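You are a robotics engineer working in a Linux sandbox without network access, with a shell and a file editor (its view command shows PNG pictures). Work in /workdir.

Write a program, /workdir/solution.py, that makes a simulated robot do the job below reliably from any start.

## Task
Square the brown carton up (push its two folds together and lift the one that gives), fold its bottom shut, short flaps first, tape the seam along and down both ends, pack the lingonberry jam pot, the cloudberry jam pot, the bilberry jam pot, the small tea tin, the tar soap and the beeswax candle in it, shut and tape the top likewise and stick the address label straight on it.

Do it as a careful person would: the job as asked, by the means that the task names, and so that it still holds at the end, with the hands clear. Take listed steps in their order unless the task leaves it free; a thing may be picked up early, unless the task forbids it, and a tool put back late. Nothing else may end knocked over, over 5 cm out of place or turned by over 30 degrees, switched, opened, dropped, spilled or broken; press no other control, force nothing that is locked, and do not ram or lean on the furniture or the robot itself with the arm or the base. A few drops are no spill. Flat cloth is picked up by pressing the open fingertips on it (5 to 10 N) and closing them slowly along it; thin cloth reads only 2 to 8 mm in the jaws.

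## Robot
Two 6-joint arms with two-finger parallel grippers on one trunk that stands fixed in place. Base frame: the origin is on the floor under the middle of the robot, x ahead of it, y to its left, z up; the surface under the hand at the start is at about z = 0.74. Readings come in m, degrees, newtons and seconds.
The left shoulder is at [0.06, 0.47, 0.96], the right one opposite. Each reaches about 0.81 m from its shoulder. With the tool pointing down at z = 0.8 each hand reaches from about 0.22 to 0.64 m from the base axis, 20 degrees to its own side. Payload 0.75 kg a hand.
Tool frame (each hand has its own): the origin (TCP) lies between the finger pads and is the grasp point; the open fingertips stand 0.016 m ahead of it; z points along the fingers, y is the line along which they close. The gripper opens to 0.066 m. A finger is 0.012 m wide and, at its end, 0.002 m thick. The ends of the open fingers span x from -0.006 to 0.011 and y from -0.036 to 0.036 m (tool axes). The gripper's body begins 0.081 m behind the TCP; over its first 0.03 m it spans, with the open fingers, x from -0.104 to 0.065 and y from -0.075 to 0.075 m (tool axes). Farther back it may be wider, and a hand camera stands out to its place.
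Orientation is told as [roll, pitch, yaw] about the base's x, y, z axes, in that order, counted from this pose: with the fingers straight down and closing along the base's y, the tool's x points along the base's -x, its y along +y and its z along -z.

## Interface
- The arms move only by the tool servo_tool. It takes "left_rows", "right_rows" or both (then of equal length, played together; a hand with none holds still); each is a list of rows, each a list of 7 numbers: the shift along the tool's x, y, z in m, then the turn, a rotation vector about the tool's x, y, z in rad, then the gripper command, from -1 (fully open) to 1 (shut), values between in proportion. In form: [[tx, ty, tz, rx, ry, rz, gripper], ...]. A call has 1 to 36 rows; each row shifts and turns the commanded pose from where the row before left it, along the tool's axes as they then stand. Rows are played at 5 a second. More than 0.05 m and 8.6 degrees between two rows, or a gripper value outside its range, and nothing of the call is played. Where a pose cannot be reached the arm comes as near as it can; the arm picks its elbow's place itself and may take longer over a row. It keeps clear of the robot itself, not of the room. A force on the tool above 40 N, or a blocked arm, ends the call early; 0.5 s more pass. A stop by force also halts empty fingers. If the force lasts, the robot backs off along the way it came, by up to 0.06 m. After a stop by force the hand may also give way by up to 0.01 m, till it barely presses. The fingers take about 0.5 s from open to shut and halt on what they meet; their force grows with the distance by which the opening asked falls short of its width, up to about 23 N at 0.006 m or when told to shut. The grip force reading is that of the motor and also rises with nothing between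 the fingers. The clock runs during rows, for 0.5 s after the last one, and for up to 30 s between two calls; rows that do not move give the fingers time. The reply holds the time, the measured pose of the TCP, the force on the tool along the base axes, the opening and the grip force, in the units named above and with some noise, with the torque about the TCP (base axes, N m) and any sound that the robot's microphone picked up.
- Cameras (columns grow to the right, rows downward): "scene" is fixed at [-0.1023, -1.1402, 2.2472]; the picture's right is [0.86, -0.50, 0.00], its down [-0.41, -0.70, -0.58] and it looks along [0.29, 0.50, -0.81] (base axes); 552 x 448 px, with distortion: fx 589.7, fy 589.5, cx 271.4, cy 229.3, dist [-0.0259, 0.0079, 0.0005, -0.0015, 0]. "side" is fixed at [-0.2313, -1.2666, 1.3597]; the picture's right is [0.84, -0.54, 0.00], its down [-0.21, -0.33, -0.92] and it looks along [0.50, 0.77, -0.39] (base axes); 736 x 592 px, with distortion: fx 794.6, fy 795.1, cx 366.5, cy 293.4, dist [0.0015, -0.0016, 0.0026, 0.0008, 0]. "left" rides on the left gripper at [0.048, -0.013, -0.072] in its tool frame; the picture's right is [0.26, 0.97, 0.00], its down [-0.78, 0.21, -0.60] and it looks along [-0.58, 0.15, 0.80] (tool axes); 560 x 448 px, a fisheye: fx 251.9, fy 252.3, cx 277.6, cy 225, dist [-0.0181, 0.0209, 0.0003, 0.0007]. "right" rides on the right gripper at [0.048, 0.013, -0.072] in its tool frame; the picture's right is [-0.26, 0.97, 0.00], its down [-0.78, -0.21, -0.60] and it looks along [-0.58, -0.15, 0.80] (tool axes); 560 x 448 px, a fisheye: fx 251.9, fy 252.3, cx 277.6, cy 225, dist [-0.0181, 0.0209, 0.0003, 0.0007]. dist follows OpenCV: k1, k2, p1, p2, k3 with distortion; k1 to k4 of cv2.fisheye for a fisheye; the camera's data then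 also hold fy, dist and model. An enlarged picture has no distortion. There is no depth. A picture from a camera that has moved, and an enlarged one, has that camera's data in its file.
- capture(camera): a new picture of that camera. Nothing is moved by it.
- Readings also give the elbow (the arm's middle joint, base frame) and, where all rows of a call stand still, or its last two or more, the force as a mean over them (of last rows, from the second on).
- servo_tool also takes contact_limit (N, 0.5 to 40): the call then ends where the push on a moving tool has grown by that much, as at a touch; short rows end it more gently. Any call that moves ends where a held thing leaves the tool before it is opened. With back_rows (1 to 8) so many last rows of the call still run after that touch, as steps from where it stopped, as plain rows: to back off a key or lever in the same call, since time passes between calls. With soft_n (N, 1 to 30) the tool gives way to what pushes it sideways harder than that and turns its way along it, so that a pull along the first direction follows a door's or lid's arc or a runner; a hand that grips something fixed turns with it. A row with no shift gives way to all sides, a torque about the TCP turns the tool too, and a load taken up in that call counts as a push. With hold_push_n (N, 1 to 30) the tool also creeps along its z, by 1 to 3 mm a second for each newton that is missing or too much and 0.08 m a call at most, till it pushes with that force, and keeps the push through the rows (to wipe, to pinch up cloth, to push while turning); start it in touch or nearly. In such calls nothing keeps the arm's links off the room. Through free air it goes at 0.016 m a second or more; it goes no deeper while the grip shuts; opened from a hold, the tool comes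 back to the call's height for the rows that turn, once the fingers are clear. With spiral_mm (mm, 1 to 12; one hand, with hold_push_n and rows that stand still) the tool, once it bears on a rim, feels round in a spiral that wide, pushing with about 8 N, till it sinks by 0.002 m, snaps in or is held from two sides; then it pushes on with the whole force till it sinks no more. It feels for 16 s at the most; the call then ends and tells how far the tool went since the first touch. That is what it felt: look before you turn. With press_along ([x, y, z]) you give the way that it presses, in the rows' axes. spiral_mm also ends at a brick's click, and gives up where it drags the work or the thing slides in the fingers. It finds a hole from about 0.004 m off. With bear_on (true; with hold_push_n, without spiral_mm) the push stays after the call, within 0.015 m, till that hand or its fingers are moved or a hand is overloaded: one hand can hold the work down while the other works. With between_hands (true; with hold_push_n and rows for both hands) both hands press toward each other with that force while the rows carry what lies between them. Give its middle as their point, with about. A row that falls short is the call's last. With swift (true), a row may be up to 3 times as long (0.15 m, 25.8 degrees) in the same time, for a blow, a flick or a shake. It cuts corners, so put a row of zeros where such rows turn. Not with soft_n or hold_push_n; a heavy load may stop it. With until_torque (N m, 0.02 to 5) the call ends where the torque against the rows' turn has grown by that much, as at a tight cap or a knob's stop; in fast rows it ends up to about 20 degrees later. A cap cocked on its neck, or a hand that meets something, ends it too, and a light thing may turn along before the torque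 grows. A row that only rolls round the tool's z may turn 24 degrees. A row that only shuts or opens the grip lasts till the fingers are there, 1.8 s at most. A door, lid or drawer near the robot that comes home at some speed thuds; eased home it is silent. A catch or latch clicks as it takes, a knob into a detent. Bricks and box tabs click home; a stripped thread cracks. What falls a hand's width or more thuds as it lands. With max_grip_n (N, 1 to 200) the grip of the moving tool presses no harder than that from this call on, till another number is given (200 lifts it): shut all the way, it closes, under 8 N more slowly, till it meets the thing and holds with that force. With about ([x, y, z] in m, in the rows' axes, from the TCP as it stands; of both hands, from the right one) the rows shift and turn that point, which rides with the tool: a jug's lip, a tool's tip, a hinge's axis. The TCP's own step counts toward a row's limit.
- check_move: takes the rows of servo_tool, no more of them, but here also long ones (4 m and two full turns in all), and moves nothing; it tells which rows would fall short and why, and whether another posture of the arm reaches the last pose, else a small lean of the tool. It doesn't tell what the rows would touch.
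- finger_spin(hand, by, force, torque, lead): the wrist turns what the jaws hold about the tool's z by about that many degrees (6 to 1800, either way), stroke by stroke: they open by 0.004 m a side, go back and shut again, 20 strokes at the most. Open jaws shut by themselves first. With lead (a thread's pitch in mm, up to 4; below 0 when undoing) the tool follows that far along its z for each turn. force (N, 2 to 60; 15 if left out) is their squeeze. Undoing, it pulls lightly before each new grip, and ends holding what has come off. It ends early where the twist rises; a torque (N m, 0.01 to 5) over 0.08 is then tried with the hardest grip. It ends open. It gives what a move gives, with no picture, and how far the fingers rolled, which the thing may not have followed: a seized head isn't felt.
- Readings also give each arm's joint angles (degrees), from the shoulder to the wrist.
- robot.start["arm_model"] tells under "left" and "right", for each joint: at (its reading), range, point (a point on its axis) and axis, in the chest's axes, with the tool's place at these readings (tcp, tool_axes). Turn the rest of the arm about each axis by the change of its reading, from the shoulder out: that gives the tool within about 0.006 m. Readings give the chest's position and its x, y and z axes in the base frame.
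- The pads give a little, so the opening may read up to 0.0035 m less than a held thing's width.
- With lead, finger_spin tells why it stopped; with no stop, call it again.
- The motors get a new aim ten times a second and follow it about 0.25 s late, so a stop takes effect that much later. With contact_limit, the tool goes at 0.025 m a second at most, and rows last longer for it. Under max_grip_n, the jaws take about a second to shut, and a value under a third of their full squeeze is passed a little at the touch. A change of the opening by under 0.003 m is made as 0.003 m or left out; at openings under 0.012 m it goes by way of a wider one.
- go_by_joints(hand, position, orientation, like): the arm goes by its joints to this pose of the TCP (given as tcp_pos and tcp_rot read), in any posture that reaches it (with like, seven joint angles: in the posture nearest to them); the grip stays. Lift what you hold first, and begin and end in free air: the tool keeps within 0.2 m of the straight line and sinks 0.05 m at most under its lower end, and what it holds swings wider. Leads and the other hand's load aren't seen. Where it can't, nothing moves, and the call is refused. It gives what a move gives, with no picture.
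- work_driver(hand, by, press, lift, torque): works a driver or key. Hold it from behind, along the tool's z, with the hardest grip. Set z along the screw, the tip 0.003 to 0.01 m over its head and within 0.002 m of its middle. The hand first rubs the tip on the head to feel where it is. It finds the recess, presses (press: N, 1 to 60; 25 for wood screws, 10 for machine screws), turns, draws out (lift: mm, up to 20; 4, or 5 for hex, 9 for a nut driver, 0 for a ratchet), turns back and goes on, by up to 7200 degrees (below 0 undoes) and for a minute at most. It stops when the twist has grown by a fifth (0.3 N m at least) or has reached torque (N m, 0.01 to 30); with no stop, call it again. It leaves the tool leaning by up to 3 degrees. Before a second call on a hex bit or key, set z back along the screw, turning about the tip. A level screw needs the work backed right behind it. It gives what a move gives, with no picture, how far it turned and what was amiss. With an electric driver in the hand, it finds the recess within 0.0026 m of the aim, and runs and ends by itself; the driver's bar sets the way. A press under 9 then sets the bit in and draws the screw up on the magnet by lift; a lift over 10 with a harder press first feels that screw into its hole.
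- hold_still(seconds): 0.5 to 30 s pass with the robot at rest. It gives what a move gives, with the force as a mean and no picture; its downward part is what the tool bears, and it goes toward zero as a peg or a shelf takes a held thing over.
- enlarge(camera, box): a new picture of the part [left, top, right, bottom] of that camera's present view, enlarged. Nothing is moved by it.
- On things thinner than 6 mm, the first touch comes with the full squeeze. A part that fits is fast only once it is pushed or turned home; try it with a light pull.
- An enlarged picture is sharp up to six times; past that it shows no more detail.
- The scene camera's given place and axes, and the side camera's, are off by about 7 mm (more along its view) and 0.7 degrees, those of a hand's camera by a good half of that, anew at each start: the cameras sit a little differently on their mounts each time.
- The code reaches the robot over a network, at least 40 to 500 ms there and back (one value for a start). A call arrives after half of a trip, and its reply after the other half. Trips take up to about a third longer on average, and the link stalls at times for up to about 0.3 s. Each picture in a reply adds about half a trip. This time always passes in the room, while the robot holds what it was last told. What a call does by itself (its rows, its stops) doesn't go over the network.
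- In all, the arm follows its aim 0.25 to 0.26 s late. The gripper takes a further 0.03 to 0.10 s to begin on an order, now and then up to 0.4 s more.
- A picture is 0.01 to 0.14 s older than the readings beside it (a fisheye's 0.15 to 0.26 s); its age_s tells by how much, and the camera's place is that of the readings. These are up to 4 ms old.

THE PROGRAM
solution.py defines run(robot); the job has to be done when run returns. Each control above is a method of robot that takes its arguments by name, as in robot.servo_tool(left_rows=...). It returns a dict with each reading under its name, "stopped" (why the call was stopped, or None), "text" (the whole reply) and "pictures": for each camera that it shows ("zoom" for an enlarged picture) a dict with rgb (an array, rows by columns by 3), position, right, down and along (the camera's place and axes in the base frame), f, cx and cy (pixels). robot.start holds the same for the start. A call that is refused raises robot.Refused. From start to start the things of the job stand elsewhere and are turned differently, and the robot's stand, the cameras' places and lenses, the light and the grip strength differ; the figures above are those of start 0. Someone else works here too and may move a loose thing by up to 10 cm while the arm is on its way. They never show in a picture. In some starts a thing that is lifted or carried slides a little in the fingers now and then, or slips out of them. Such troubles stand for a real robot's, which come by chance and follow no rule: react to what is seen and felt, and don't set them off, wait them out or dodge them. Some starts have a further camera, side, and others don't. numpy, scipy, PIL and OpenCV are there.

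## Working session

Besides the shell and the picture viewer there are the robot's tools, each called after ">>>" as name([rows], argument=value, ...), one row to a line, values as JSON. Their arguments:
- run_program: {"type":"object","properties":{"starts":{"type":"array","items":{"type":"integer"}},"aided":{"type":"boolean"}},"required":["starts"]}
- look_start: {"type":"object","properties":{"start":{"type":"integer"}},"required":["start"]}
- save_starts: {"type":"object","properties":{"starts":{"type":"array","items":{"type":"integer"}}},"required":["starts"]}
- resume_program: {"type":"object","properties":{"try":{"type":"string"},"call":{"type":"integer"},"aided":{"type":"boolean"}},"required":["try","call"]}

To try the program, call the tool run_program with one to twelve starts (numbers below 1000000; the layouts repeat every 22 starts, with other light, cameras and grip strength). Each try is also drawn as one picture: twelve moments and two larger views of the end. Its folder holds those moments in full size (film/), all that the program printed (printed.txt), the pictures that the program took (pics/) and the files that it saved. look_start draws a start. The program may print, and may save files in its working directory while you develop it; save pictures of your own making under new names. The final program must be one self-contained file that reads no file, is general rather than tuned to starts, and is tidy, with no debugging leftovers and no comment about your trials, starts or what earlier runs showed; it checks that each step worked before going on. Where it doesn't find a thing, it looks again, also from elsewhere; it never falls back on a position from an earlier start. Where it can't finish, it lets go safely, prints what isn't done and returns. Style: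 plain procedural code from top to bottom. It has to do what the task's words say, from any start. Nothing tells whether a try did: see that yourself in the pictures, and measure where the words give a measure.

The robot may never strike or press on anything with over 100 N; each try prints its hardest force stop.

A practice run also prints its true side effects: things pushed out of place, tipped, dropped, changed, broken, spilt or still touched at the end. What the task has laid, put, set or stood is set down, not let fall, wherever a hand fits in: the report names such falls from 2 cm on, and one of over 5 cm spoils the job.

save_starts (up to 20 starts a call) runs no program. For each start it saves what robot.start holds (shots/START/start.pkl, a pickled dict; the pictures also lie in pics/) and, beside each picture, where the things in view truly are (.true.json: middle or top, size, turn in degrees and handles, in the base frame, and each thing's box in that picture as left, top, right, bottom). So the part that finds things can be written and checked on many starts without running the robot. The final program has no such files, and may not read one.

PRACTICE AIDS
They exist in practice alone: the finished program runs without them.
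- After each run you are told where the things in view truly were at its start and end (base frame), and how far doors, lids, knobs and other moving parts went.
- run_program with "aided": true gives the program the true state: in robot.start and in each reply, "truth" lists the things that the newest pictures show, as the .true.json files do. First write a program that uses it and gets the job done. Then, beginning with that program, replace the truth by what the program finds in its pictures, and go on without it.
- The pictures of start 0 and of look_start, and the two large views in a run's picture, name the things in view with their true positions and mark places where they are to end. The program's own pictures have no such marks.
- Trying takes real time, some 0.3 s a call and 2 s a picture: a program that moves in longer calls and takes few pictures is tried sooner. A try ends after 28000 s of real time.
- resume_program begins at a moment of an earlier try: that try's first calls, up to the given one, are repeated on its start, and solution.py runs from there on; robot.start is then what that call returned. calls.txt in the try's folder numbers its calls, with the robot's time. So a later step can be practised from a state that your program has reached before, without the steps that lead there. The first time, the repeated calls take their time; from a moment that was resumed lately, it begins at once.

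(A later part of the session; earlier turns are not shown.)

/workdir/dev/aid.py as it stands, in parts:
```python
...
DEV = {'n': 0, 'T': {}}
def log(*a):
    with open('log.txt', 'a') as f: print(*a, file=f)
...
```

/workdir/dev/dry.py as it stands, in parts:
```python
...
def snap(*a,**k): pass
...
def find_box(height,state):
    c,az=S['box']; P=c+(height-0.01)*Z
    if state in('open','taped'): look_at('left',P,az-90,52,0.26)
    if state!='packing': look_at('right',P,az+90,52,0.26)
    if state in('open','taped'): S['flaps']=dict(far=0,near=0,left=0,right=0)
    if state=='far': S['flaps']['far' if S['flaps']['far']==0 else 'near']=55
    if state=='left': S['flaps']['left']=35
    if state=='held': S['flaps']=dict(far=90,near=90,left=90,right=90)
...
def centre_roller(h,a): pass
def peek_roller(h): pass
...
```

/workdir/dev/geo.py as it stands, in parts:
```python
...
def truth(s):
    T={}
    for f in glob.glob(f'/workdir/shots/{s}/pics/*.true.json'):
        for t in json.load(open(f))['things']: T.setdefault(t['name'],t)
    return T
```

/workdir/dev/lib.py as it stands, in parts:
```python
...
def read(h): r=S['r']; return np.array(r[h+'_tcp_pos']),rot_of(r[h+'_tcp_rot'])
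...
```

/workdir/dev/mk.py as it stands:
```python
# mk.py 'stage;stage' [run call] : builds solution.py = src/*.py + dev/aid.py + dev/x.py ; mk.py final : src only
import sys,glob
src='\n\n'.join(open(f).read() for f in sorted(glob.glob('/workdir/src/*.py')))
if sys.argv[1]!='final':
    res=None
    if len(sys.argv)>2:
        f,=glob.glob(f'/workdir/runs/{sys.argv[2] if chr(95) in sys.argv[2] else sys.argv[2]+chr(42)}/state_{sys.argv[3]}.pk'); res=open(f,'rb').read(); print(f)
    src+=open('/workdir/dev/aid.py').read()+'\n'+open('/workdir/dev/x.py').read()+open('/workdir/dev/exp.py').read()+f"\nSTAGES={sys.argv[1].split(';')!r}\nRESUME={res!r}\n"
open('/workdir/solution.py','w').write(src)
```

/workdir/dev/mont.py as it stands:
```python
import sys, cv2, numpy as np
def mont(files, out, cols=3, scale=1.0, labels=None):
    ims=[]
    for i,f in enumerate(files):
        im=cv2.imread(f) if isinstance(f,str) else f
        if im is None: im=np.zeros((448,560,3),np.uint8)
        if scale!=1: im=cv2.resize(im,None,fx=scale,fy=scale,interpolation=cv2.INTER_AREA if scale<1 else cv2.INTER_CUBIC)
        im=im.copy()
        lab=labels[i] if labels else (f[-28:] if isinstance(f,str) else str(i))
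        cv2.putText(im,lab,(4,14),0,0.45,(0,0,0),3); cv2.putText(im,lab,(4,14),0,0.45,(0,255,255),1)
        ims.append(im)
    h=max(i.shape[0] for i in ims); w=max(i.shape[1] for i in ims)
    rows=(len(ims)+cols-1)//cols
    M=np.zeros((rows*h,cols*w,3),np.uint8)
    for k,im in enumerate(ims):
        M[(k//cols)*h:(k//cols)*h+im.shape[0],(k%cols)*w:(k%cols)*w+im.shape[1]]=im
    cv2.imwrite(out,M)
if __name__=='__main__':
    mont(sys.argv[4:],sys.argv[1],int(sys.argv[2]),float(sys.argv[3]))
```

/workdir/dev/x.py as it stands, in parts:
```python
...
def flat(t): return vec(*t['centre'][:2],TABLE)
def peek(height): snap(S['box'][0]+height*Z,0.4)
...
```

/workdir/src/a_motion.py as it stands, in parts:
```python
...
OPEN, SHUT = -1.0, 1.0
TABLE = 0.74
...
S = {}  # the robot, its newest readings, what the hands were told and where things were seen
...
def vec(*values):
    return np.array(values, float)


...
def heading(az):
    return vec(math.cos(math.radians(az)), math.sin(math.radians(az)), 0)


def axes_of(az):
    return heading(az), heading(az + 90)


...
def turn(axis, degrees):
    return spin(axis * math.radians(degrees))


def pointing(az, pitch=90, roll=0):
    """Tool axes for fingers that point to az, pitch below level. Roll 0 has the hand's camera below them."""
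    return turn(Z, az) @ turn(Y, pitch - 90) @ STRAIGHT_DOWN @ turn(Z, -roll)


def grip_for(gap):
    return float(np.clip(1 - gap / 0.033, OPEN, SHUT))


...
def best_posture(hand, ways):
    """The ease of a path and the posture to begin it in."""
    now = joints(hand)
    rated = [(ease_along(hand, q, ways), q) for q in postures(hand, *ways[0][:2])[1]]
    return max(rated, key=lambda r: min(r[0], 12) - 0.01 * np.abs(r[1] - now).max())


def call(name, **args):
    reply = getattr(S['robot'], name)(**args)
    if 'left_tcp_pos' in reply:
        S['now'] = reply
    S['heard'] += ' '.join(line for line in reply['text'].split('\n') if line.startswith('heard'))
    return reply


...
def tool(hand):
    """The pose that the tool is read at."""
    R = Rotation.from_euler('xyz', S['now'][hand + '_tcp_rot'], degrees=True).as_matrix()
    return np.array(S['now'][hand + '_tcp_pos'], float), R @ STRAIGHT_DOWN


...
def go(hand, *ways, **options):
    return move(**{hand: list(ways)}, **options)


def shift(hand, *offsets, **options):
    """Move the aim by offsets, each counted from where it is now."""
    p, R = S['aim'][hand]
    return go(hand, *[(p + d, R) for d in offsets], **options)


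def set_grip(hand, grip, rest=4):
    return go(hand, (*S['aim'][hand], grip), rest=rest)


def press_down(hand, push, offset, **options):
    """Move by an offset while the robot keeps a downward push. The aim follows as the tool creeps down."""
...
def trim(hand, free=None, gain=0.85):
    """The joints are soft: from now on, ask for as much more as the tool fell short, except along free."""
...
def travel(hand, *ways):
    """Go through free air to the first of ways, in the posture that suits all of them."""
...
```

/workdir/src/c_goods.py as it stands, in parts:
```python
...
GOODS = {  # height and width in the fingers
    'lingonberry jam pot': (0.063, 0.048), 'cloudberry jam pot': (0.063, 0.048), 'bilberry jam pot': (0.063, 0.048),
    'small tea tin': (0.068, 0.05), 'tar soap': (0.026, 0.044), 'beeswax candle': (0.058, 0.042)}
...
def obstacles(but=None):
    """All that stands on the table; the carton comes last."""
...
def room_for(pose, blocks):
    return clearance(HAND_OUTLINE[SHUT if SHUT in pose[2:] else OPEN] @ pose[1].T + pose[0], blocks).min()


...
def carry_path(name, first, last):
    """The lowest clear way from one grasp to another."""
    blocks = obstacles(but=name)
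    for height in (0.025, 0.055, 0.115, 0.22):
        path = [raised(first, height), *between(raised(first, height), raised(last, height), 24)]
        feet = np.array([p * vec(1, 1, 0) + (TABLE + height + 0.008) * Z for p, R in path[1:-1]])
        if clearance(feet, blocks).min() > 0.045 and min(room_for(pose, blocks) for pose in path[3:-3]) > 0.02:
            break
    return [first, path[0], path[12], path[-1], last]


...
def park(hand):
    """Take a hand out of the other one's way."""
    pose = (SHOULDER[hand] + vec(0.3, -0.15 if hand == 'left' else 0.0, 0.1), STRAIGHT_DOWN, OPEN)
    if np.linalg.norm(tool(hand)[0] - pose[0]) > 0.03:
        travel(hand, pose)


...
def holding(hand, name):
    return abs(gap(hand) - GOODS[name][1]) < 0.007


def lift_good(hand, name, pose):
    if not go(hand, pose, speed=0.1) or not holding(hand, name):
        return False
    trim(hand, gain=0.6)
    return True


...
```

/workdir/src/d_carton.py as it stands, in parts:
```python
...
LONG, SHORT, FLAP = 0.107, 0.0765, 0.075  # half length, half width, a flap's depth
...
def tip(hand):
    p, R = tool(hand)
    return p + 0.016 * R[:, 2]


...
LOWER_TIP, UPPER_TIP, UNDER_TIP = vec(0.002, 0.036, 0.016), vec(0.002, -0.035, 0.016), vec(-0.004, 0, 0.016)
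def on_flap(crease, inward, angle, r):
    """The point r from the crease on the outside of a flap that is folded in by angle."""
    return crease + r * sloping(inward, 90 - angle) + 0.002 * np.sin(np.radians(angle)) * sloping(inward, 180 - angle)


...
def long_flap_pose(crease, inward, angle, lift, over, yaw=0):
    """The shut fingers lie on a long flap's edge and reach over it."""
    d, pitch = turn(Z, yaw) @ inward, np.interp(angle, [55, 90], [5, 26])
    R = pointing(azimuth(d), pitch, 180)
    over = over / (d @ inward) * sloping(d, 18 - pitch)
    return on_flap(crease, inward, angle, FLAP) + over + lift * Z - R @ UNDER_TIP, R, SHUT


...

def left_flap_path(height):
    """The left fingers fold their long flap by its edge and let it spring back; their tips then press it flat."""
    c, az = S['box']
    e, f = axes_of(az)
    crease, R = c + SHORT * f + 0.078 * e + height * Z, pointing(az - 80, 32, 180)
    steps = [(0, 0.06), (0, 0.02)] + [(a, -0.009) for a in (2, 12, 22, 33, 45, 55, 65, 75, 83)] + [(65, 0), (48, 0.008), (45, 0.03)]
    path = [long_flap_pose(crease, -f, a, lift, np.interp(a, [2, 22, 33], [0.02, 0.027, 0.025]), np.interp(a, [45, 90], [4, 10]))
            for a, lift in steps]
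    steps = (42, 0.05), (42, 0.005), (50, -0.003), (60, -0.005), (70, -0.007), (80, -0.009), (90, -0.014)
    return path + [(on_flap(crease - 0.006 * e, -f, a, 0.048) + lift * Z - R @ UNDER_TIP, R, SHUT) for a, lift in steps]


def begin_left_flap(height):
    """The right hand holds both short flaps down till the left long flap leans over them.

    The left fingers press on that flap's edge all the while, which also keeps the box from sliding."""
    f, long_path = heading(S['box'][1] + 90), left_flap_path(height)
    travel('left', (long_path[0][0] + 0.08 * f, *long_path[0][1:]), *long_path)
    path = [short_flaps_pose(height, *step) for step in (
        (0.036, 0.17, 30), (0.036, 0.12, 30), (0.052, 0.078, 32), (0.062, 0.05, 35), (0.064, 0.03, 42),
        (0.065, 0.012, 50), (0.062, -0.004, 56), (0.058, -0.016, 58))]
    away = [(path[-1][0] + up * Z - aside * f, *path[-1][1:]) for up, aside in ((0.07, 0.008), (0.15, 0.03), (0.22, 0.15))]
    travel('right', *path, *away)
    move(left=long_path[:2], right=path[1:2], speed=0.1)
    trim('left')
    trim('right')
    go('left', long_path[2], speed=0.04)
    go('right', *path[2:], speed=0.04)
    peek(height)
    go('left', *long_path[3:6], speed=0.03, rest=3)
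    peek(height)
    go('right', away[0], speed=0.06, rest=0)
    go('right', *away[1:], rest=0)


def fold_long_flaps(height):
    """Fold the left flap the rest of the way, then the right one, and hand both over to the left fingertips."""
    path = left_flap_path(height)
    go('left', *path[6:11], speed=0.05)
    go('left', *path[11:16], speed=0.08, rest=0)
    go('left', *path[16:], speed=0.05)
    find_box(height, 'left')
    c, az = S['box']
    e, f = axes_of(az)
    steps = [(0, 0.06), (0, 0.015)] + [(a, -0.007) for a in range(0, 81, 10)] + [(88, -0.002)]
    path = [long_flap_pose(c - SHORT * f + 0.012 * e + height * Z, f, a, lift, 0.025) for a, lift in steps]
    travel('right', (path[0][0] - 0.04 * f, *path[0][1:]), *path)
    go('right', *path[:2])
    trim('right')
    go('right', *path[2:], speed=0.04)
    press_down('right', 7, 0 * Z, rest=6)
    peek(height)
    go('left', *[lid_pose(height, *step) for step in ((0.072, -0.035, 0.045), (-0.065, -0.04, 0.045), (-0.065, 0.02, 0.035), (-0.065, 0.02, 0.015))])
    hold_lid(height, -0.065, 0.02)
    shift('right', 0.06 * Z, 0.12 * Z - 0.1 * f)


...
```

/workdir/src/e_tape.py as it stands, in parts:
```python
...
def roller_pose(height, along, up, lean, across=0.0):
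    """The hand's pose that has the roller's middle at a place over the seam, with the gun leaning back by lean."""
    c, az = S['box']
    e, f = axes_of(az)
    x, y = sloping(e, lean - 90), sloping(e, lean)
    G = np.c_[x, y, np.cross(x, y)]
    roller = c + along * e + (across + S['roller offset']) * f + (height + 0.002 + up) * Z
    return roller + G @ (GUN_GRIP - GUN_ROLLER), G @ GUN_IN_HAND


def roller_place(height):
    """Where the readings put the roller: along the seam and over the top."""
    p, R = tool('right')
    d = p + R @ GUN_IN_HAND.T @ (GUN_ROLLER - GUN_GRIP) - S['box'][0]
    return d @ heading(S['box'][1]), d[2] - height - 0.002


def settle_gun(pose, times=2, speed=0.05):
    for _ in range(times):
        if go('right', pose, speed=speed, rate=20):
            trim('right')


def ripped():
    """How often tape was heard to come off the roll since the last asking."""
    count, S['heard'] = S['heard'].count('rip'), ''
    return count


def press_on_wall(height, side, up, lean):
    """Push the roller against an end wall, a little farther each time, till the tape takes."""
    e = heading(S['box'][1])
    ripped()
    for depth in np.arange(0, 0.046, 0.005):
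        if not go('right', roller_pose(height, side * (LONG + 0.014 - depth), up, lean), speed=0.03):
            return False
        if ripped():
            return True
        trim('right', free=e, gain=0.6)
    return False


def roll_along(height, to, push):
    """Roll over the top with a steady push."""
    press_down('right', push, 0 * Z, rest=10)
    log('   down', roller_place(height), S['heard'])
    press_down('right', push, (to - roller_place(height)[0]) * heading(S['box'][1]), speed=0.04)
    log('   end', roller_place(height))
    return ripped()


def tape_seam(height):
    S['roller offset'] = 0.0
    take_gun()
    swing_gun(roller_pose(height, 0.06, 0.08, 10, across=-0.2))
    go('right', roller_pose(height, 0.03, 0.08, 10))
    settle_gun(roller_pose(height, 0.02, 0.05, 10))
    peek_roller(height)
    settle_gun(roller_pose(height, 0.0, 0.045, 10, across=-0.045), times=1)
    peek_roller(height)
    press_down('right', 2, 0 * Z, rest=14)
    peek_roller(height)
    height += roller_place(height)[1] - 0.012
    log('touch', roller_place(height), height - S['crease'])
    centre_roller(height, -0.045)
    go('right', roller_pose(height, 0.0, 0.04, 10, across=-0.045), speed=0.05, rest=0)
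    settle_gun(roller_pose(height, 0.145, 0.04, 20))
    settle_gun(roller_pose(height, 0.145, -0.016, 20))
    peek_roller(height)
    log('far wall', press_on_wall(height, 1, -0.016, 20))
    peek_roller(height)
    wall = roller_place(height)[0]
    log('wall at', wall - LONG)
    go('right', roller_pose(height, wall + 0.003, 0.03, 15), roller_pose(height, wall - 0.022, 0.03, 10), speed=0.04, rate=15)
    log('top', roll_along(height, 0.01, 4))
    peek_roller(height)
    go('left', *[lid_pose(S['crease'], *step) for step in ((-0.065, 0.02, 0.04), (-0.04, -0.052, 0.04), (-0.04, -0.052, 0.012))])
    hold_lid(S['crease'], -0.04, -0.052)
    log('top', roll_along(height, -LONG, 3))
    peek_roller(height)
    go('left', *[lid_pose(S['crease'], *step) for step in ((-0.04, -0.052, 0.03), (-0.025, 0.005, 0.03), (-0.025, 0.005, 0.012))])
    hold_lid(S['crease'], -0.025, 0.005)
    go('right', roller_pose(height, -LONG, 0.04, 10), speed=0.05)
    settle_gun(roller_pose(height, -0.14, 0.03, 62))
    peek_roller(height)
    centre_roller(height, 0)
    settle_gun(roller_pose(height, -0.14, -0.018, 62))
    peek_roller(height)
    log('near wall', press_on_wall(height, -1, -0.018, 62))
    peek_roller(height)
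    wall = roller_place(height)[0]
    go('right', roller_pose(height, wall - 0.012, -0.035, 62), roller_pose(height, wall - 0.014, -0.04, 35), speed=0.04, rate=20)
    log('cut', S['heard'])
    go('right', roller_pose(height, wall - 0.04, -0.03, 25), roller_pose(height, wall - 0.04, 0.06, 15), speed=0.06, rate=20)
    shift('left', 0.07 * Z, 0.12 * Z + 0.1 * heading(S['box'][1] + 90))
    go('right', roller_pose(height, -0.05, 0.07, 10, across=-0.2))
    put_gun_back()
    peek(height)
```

View /workdir/v/m.png

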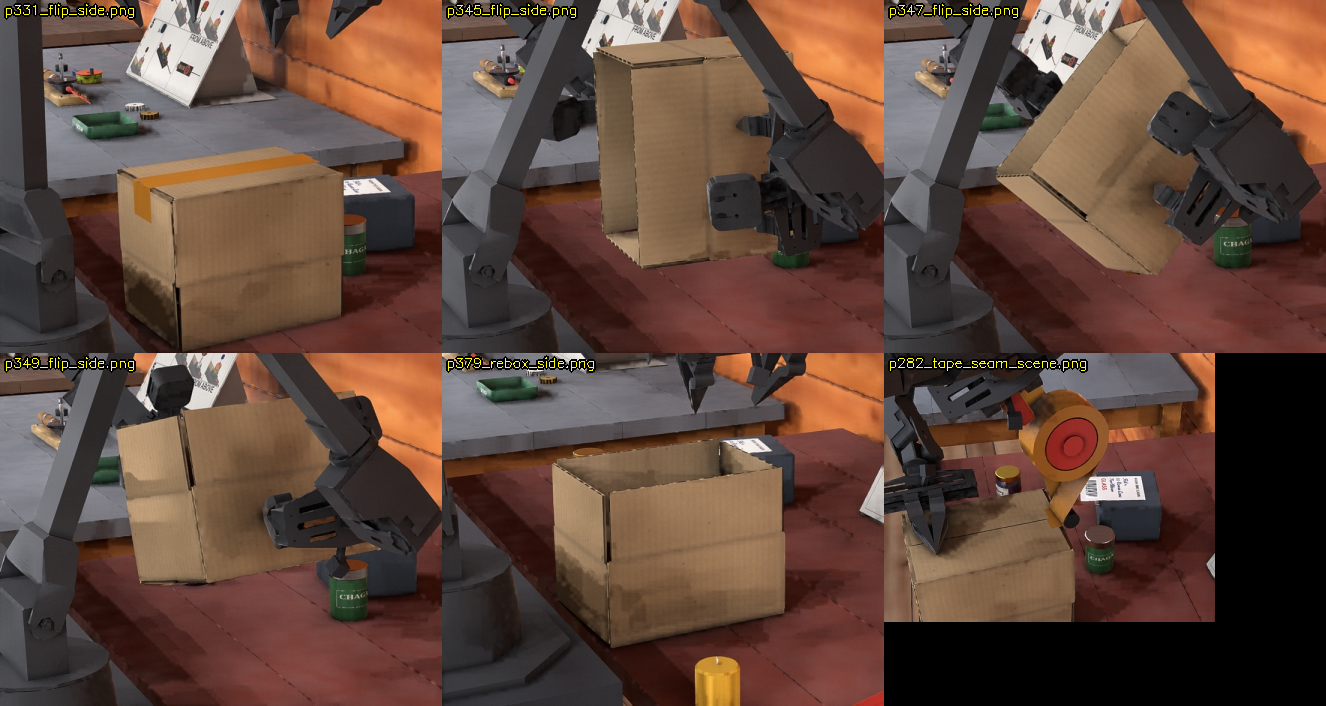

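```bash
cd /workdir
python3 - <<'EOF'
p='src/d_carton.py'; s=open(p).read()
old=s[s.index("def left_flap_path(height):"):s.index("def begin_left_flap")]
new='''def left_flap_path(height):
    """The left fingers fold their long flap by its edge and let it spring back."""
    c, az = S['box']
    e, f = axes_of(az)
    steps = [(0, 0.06), (0, 0.02)] + [(a, -0.009) for a in (2, 12, 22, 33, 45, 55, 65, 75, 83)] + [(72, 0.02), (58, 0.04), (45, 0.055)]
    return [long_flap_pose(c + SHORT * f + 0.078 * e + height * Z, -f, a, lift, np.interp(a, [2, 22, 33], [0.02, 0.027, 0.025]),
                           np.interp(a, [45, 90], [4, 10])) for a, lift in steps]


def press_left_flap(height):
    """The left fingertips press their flap flat, short of the seam."""
    c, az = S['box']
    e, f = axes_of(az)
    crease, R = c + SHORT * f + 0.072 * e + height * Z, pointing(az - 80, 32, 180)
    path = [(on_flap(crease, -f, a, 0.045) + lift * Z - R @ UNDER_TIP, R, SHUT)
            for a, lift in ((44, 0.07), (44, 0.022), (44, 0), (52, -0.003), (61, -0.005), (70, -0.007), (80, -0.009), (90, -0.012))]
    go('left', *path[:2], speed=0.1)
    trim('left')
    go('left', *path[2:], speed=0.05)


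'''
s=s.replace(old,new)
old=s[s.index("    path = left_flap_path(height)\n    go('left', *path[6:11]"):s.index("    c, az = S['box']\n    e, f = axes_of(az)\n    steps = [(0, 0.06), (0, 0.015)] + [(a, -0.007)")]
new='''    path = left_flap_path(height)
    go('left', *path[6:11], speed=0.05, rest=3)
    go('left', *path[11:], speed=0.08)
    find_box(height, 'left')
    press_left_flap(height)
    peek(height)
'''
s=s.replace(old,new)
open(p,'w').write(s)

p='src/e_tape.py'; s=open(p).read()
old=s[s.index("def press_on_wall("):s.index("def roll_along")]
new='''def press_on_wall(height, side, up, lean):
    """Push the roller against an end wall, a little farther each time, till the tape takes."""
    e, lags, touched = heading(S['box'][1]), [], 0
    settle_gun(roller_pose(height, side * (LONG + 0.036), up, lean))
    peek_roller(height)
    ripped()
    for along in side * np.arange(LONG + 0.024, LONG - 0.035, -0.005):
        stopped = not go('right', roller_pose(height, along, up, lean), speed=0.03)
        if ripped():
            return True
        lags.append(side * (tool('right')[0] - S['aim']['right'][0]) @ e)
        touched += bool(touched or lags[-1] > min(lags) + 0.0035)
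        if stopped or touched > 4:
            break
        trim('right', free=e, gain=0.6)
    return False


def tape_wall(height, side, up, lean):
    """Stick the tape to an end wall. The gun yields in the fingers, which rolls it up the far wall and down the near one."""
    for lower, aside in ((0, 0), (0.01, 0), (0, 0.013), (0, -0.026), (-0.008, 0.013)):
        S['roller offset'] += aside
        taken = press_on_wall(height, side, up - lower, lean)
        peek_roller(height)
        log('wall', side, taken, lower, aside)
        if taken:
            return True
    return False


def touch_lid(height):
    """Set the roller down beside the seam. Tells the lid's height as the readings have it with the gun in hand."""
    settle_gun(roller_pose(height, 0.0, 0.05, 10, across=-0.045))
    for _ in range(4):
        before = roller_place(height)[1]
        press_down('right', 3, 0 * Z, rest=8)
        if roller_place(height)[1] > before - 0.003:
            break
    return height + roller_place(height)[1] - 0.012


def cut_tape(height):
    """Tip the gun forward on the near wall till its blade cuts."""
    wall = roller_place(height)[0]
    for lean, off in ((45, 0.007), (32, 0.007), (24, 0.009), (16, 0.008)):
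        go('right', roller_pose(height, wall - off, -0.036, lean), speed=0.04, rate=20)
        if 'snap' in S['heard']:
            break
    log('cut', lean, S['heard'])
    go('right', roller_pose(height, wall - 0.04, -0.03, 25), roller_pose(height, wall - 0.04, 0.07, 15), speed=0.06, rate=20)
    return 'snap' in S['heard']


'''
s=s.replace(old,new)
old=s[s.index("    settle_gun(roller_pose(height, 0.02, 0.05, 10))"):s.index("    wall = roller_place(height)[0]\n    log('wall at'")]
new='''    height = touch_lid(height)
    peek_roller(height)
    log('touch', height - S['crease'])
    centre_roller(height, -0.045)
    go('right', roller_pose(height, 0.0, 0.05, 10, across=-0.045), speed=0.05, rest=0)
    settle_gun(roller_pose(height, LONG + 0.036, 0.04, 20), times=1, speed=0.1)
    tape_wall(height, 1, -0.026, 20)
'''
s=s.replace(old,new)
s=s.replace("    go('right', roller_pose(height, 0.03, 0.08, 10))\n","    go('right', roller_pose(height, 0.01, 0.08, 10, across=-0.045))\n")
old=s[s.index("    settle_gun(roller_pose(height, -0.14, 0.03, 62))"):s.index("    shift('left', 0.07 * Z, 0.12 * Z + 0.1")]
new='''    S['roller offset'] += 0.006
    settle_gun(roller_pose(height, -LONG - 0.036, 0.03, 62), times=1)
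    tape_wall(height, -1, -0.014, 62)
    cut_tape(height)
'''
s=s.replace(old,new)
open(p,'w').write(s)

p='src/c_goods.py'; s=open(p).read()
s=s.replace("for height in (0.025, 0.055, 0.115, 0.22):","for height in (0.04, 0.07, 0.125, 0.23):").replace("(TABLE + height + 0.008) * Z for p, R in path[1:-1]","(TABLE + height - 0.005) * Z for p, R in path[1:-1]")
s=s.replace('''    if not go(hand, pose, speed=0.1) or not holding(hand, name):
        return False
    trim(hand, gain=0.6)
    return True
''','''    """Lift a gripped good. A rising hand falls well short, so it is asked for more."""
    S['bias'][hand][2] += 0.012
    if not go(hand, pose, speed=0.1) or not holding(hand, name):
        return False
    trim(hand, gain=0.4)
    return True
''')
open(p,'w').write(s)
EOF
cat > dev/exp.py <<'EOF'
def label_pose(point,az,pitch,swivel,roll,gapw):
    R=pointing(az,pitch,roll)@turn(Y,swivel)
    return point-R@vec(0.002,0,0.016),R,grip_for(gapw)
def lab(P=None):
    snap(S['label'][0]+0.07*Z if P is None else P,0.3); t=DEV['last'].get('address label'); log('   LABEL',t, DEV['last'].get('label feeder'))
def labtest():
    T=DEV['T']; t=T['address label']; L,az=flat(t),t['yaw']+90
    S.update({'goods':{n:(flat(T[n]),T[n]['yaw']) for n in GOODS},'gun':(vec(5,5,0),0),'label':(L,az),'sheet':(vec(5,5,0),0),'carton':(flat(T['brown carton']),T['brown carton']['yaw']),'wall angle':2})
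    h='left' if L[1]>0 else 'right'; o='right' if h=='left' else 'left'; park(o)
    e=heading(az); edge=L-0.057*e+0.075*Z; blocks=obstacles()[4:]
    best=None
    for pitch in (25,35,45):
      for roll in (90,-90):
        for sw in (0,20,-20,35,-35):
            path=[label_pose(edge-0.04*e+0.06*Z,az,pitch,sw,roll,0.04),label_pose(edge-0.02*e,az,pitch,sw,roll,0.04),label_pose(edge+0.016*e,az,pitch,sw,roll,0.04)]
            sc=min(min(room_for(p,blocks) for p in path),0.02)+0.001*min(best_posture(h,path)[0],10)-0.0001*pitch-0.0001*abs(sw)
            if best is None or sc>best[0]: best=(sc,path,pitch,roll,sw)
    sc,path,pitch,roll,sw=best; log('plan',h,sc,pitch,roll,sw)
    travel(h,*path); call('capture',camera=h); go(h,path[1]); trim(h); go(h,path[1]); call('capture',camera=h); lab()
    go(h,path[2],speed=0.04); call('capture',camera=h); lab()
    set_grip(h,SHUT,rest=6); call('capture',camera=h); lab()
    shift(h,-0.02*e+0.02*Z,speed=0.03); lab()
    shift(h,-0.04*e+0.03*Z,speed=0.03); lab()
    shift(h,-0.05*e+0.05*Z,speed=0.04); call('capture',camera=h); lab(tip(h)+0.04*e)
    O,caz=S['carton']; C=O+0.07*heading(caz)+0.009*Z
    if best_posture(h,[label_pose(C,0,45,sw,roll,0)])[0]<0: log('no reach')
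    go(h,label_pose(tip(h)+0.05*Z,az,45,sw,roll,0)); call('capture',camera=h); lab(tip(h)+0.04*e)
    go(h,label_pose(tip(h),az,10,sw,roll,0)); call('capture',camera=h); lab(tip(h)+0.04*e)
    set_grip(h,0.4,rest=8); call('capture',camera=h); lab(tip(h)+0.04*e)
EOF
python3 dev/mk.py labtest; python3 - <<'EOF'
import sys; sys.path.insert(0,'/workdir/dev'); import geo
for s in range(22):
    T=geo.truth(s); t=T['address label']; print(s,t['centre'][:2],t['yaw'],'C' if 'brown carton' in T else '',end=' | ')
EOF
```

```text
0 [0.599, -0.046] -94.0  | 1 [0.605, -0.02] -90.0 C | 2 [0.51, -0.022] -89.0 C | 3 [0.605, -0.02] -90.0 C | 4 [0.545, 0.032] -110.0 C | 5 [0.544, -0.024] -70.0 C | 6 [0.601, 0.139] -101.0 C | 7 [0.582, -0.068] -108.0 C | 8 [0.605, -0.02] -90.0  | 9 [0.643, 0.073] -79.0 C | 10 [0.618, -0.112] -84.0 C | 11 [0.625, 0.159] -93.0 C | 12 [0.655, 0.13] -90.0  | 13 [0.605, -0.12] -90.0 C | 14 [0.616, 0.113] -100.0 C | 15 [0.65, -0.12] -102.0  | 16 [0.626, 0.045] -81.0  | 17 [0.565, 0.067] -75.0 C | 18 [0.655, 0.13] -90.0  | 19 [0.573, -0.021] -95.0  | 20 [0.558, -0.015] -73.0 C | 21 [0.588, -0.028] -88.0 C | 
```

>>> run_program(starts=[14,13], aided=true)

```text
start 14: the program ran to its end; ended at 39 s after 30 calls; force stops 0; side effects: none; picture: runs/082_start14/film.png
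truly, at the start (base frame, m): brown carton middle [0.492, -0.179, 0.742], turned -90.0 degrees; lingonberry jam pot middle [0.463, 0.011, 0.771], turned -120.0 degrees; brown carton inside top [0.45, -0.179, 0.818], turned -90.0 degrees; cloudberry jam pot middle [0.335, 0.017, 0.771], turned -67.0 degrees; bilberry jam pot middle [0.496, 0.105, 0.771], turned -87.0 degrees; small tea tin middle [0.567, -0.004, 0.774], turned 1.0 degrees; tar soap middle [0.554, 0.266, 0.753], turned -61.0 degrees; beeswax candle middle [0.388, 0.128, 0.769], turned 46.0 degrees; address label middle [0.616, 0.113, 0.815], turned -100.0 degrees; brown carton back bottom flap middle [0.405, -0.328, 0.751], turned to 0.0 degrees (shut 90.0, open 0.0); brown carton front bottom flap middle [0.406, -0.178, 0.742], turned to 0.0 degrees (shut 90.0, open 0.0); brown carton left bottom flap middle [0.41, -0.148, 0.748], turned to 0.0 degrees (shut 90.0, open 0.0); brown carton back wall middle [0.491, -0.329, 0.751], turned to 178.0 degrees (shut 90.0, open 0.0); brown carton right bottom flap middle [0.409, -0.359, 0.744], turned to -0.0 degrees (shut 90.0, open 0.0); brown carton left wall middle [0.493, -0.149, 0.748], turned to 2.0 degrees (shut 90.0, open 0.0); brown carton right wall middle [0.491, -0.359, 0.744], turned to 2.0 degrees (shut 90.0, open 0.0)
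truly, at the end (base frame, m): brown carton middle [0.492, -0.179, 0.742], turned -90.0 degrees; lingonberry jam pot middle [0.463, 0.011, 0.771], turned -120.0 degrees; brown carton inside top [0.45, -0.179, 0.818], turned -90.0 degrees; cloudberry jam pot middle [0.335, 0.017, 0.771], turned -67.0 degrees; bilberry jam pot middle [0.55, 0.056, 0.764], turned 141.0 degrees; small tea tin middle [0.567, -0.004, 0.774], turned 1.0 degrees; tar soap middle [0.554, 0.266, 0.753], turned -61.0 degrees; beeswax candle middle [0.388, 0.128, 0.769], turned 46.0 degrees; address label middle [0.622, 0.105, 0.815], turned -96.0 degrees; label feeder middle [0.647, 0.102, 0.777], turned -96.0 degrees; brown carton right bottom flap middle [0.409, -0.359, 0.744], turned to -0.0 degrees (shut 90.0, open 0.0); brown carton back bottom flap middle [0.405, -0.328, 0.751], turned to 0.0 degrees (shut 90.0, open 0.0); brown carton left wall middle [0.493, -0.149, 0.748], turned to 2.0 degrees (shut 90.0, open 0.0); brown carton left bottom flap middle [0.41, -0.148, 0.748], turned to 0.0 degrees (shut 90.0, open 0.0); red tape gun middle [0.507, -0.583, 0.769], turned 19.0 degrees; brown carton right wall middle [0.491, -0.359, 0.744], turned to 2.0 degrees (shut 90.0, open 0.0)
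truly, parts that move: brown carton back bottom flap turns from 90 (shut) to 0 (open) degrees: 0 at the start, 0 to 0 on the way, 0 at the end; brown carton front bottom flap turns from 90 (shut) to 0 (open) degrees: 0 at the start, 0 to 0 on the way, 0 at the end; brown carton left bottom flap turns from 90 (shut) to 0 (open) degrees: 0 at the start, 0 to 0 on the way, 0 at the end; brown carton back wall turns from 90 (shut) to 0 (open) degrees: 178 at the start, 178 to 178 on the way, 178 at the end; brown carton right bottom flap turns from 90 (shut) to 0 (open) degrees: -0 at the start, -0 to -0 on the way, -0 at the end; brown carton left wall turns from 90 (shut) to 0 (open) degrees: 2 at the start, 2 to 2 on the way, 2 at the end; brown carton right wall turns from 90 (shut) to 0 (open) degrees: 2 at the start, 2 to 2 on the way, 2 at the end; brown carton left top flap turns from 90 (shut) to 0 (open) degrees: 0 at the start, 0 to 0 on the way, 0 at the end

start 13: the program ran to its end; ended at 38 s after 30 calls; force stops 0; side effects: parcel label does not stay where it was left; picture: runs/082_start13/film.png
truly, at the start (base frame, m): brown carton middle [0.45, -0.375, 0.742], turned -90.0 degrees; lingonberry jam pot middle [0.498, -0.055, 0.771], turned 158.0 degrees; brown carton inside top [0.408, -0.375, 0.818], turned -90.0 degrees; cloudberry jam pot middle [0.388, 0.056, 0.771], turned -103.0 degrees; bilberry jam pot middle [0.495, 0.042, 0.771], turned -72.0 degrees; small tea tin middle [0.546, -0.231, 0.774], turned -142.0 degrees; tar soap middle [0.39, -0.226, 0.753], turned 114.0 degrees; beeswax candle middle [0.315, 0.055, 0.769], turned 166.0 degrees; address label middle [0.605, -0.12, 0.815], turned -90.0 degrees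; brown carton left bottom flap middle [0.368, -0.345, 0.748], turned to 0.0 degrees (shut 90.0, open 0.0); brown carton front bottom flap middle [0.364, -0.375, 0.742], turned to 0.0 degrees (shut 90.0, open 0.0); brown carton left wall middle [0.45, -0.345, 0.748], turned to 2.0 degrees (shut 90.0, open 0.0); brown carton back bottom flap middle [0.364, -0.525, 0.751], turned to 0.0 degrees (shut 90.0, open 0.0); brown carton back wall middle [0.45, -0.525, 0.751], turned to 178.0 degrees (shut 90.0, open 0.0); brown carton left top flap middle [0.532, -0.345, 0.748], turned to 0.0 degrees (shut 90.0, open 0.0); brown carton right bottom flap middle [0.368, -0.555, 0.744], turned to -0.0 degrees (shut 90.0, open 0.0)
truly, at the end (base frame, m): lingonberry jam pot middle [0.498, -0.055, 0.771], turned 158.0 degrees; brown carton inside top [0.408, -0.375, 0.818], turned -90.0 degrees; cloudberry jam pot middle [0.388, 0.056, 0.771], turned -103.0 degrees; bilberry jam pot middle [0.495, 0.042, 0.771], turned -72.0 degrees; small tea tin middle [0.546, -0.231, 0.774], turned -142.0 degrees; tar soap middle [0.39, -0.226, 0.753], turned 114.0 degrees; beeswax candle middle [0.315, 0.055, 0.769], turned 166.0 degrees; address label middle [0.459, -0.113, 0.892], turned -90.0 degrees; label feeder middle [0.631, -0.12, 0.777], turned -90.0 degrees; brown carton left wall middle [0.45, -0.345, 0.748], turned to 2.0 degrees (shut 90.0, open 0.0); brown carton left bottom flap middle [0.368, -0.345, 0.748], turned to 0.0 degrees (shut 90.0, open 0.0); brown carton left top flap middle [0.532, -0.345, 0.748], turned to 0.0 degrees (shut 90.0, open 0.0); brown carton front bottom flap middle [0.364, -0.375, 0.742], turned to 0.0 degrees (shut 90.0, open 0.0)
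truly, parts that move: brown carton left bottom flap turns from 90 (shut) to 0 (open) degrees: 0 at the start, 0 to 0 on the way, 0 at the end; brown carton front bottom flap turns from 90 (shut) to 0 (open) degrees: 0 at the start, 0 to 0 on the way, 0 at the end; brown carton left wall turns from 90 (shut) to 0 (open) degrees: 2 at the start, 2 to 2 on the way, 2 at the end; brown carton back bottom flap turns from 90 (shut) to 0 (open) degrees: 0 at the start, 0 to 0 on the way, 0 at the end; brown carton back wall turns from 90 (shut) to 0 (open) degrees: 178 at the start, 178 to 178 on the way, 178 at the end; brown carton left top flap turns from 90 (shut) to 0 (open) degrees: 0 at the start, 0 to 0 on the way, 0 at the end; brown carton right bottom flap turns from 90 (shut) to 0 (open) degrees: -0 at the start, -0 to -0 on the way, -0 at the end; brown carton front top flap turns from 90 (shut) to 0 (open) degrees: 0 at the start, 0 to 0 on the way, 0 at the end
```

```bash
cd /workdir/runs/082_start13; grep -E 'plan|LABEL|!!' log.txt | sed -E "s/'name': 'address label', //; s/'size': \[[^]]*\], //; s/\{'name': 'label feeder.*//" | cut -c1-150; grep -E 'plan' ../082_start14/log.txt; python3 ../../dev/mont.py /workdir/v/m.png 4 0.5 $(ls p*side.png | sed -n '2,9p') $(ls p*right.png | sed -n '1,7p')
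```

```text
plan right 0.0265 35 -90 0
   LABEL {'centre': [0.605, -0.12, 0.815], 'yaw': -90.0, 'tilt': 0, 'foot_top_z': [0.814, 0.816]} 
   LABEL {'centre': [0.605, -0.12, 0.815], 'yaw': -90.0, 'tilt': 0, 'foot_top_z': [0.814, 0.816]} 
   LABEL {'centre': [0.608, -0.12, 0.825], 'yaw': -90.0, 'tilt': 0, 'foot_top_z': [0.815, 0.835]} 
   LABEL {'centre': [0.58, -0.117, 0.828], 'yaw': -87.0, 'tilt': 29, 'foot_top_z': [0.808, 0.847]} 
   LABEL {'centre': [0.545, -0.119, 0.84], 'yaw': -88.0, 'tilt': 24, 'foot_top_z': [0.815, 0.865]} 
   LABEL {'centre': [0.487, -0.12, 0.878], 'yaw': -88.0, 'tilt': 46, 'foot_top_z': [0.837, 0.919]} 
   LABEL {'centre': [0.485, -0.123, 0.908], 'yaw': -88.0, 'tilt': 54, 'foot_top_z': [0.86, 0.955]} 
   LABEL {'centre': [0.501, -0.114, 0.929], 'yaw': -88.0, 'tilt': 25, 'foot_top_z': [0.908, 0.95]} 
   LABEL {'centre': [0.467, -0.113, 0.892], 'yaw': -88.0, 'tilt': 81, 'foot_top_z': [0.834, 0.951]} 
plan left 0.010153712959050957 25 90 35
```

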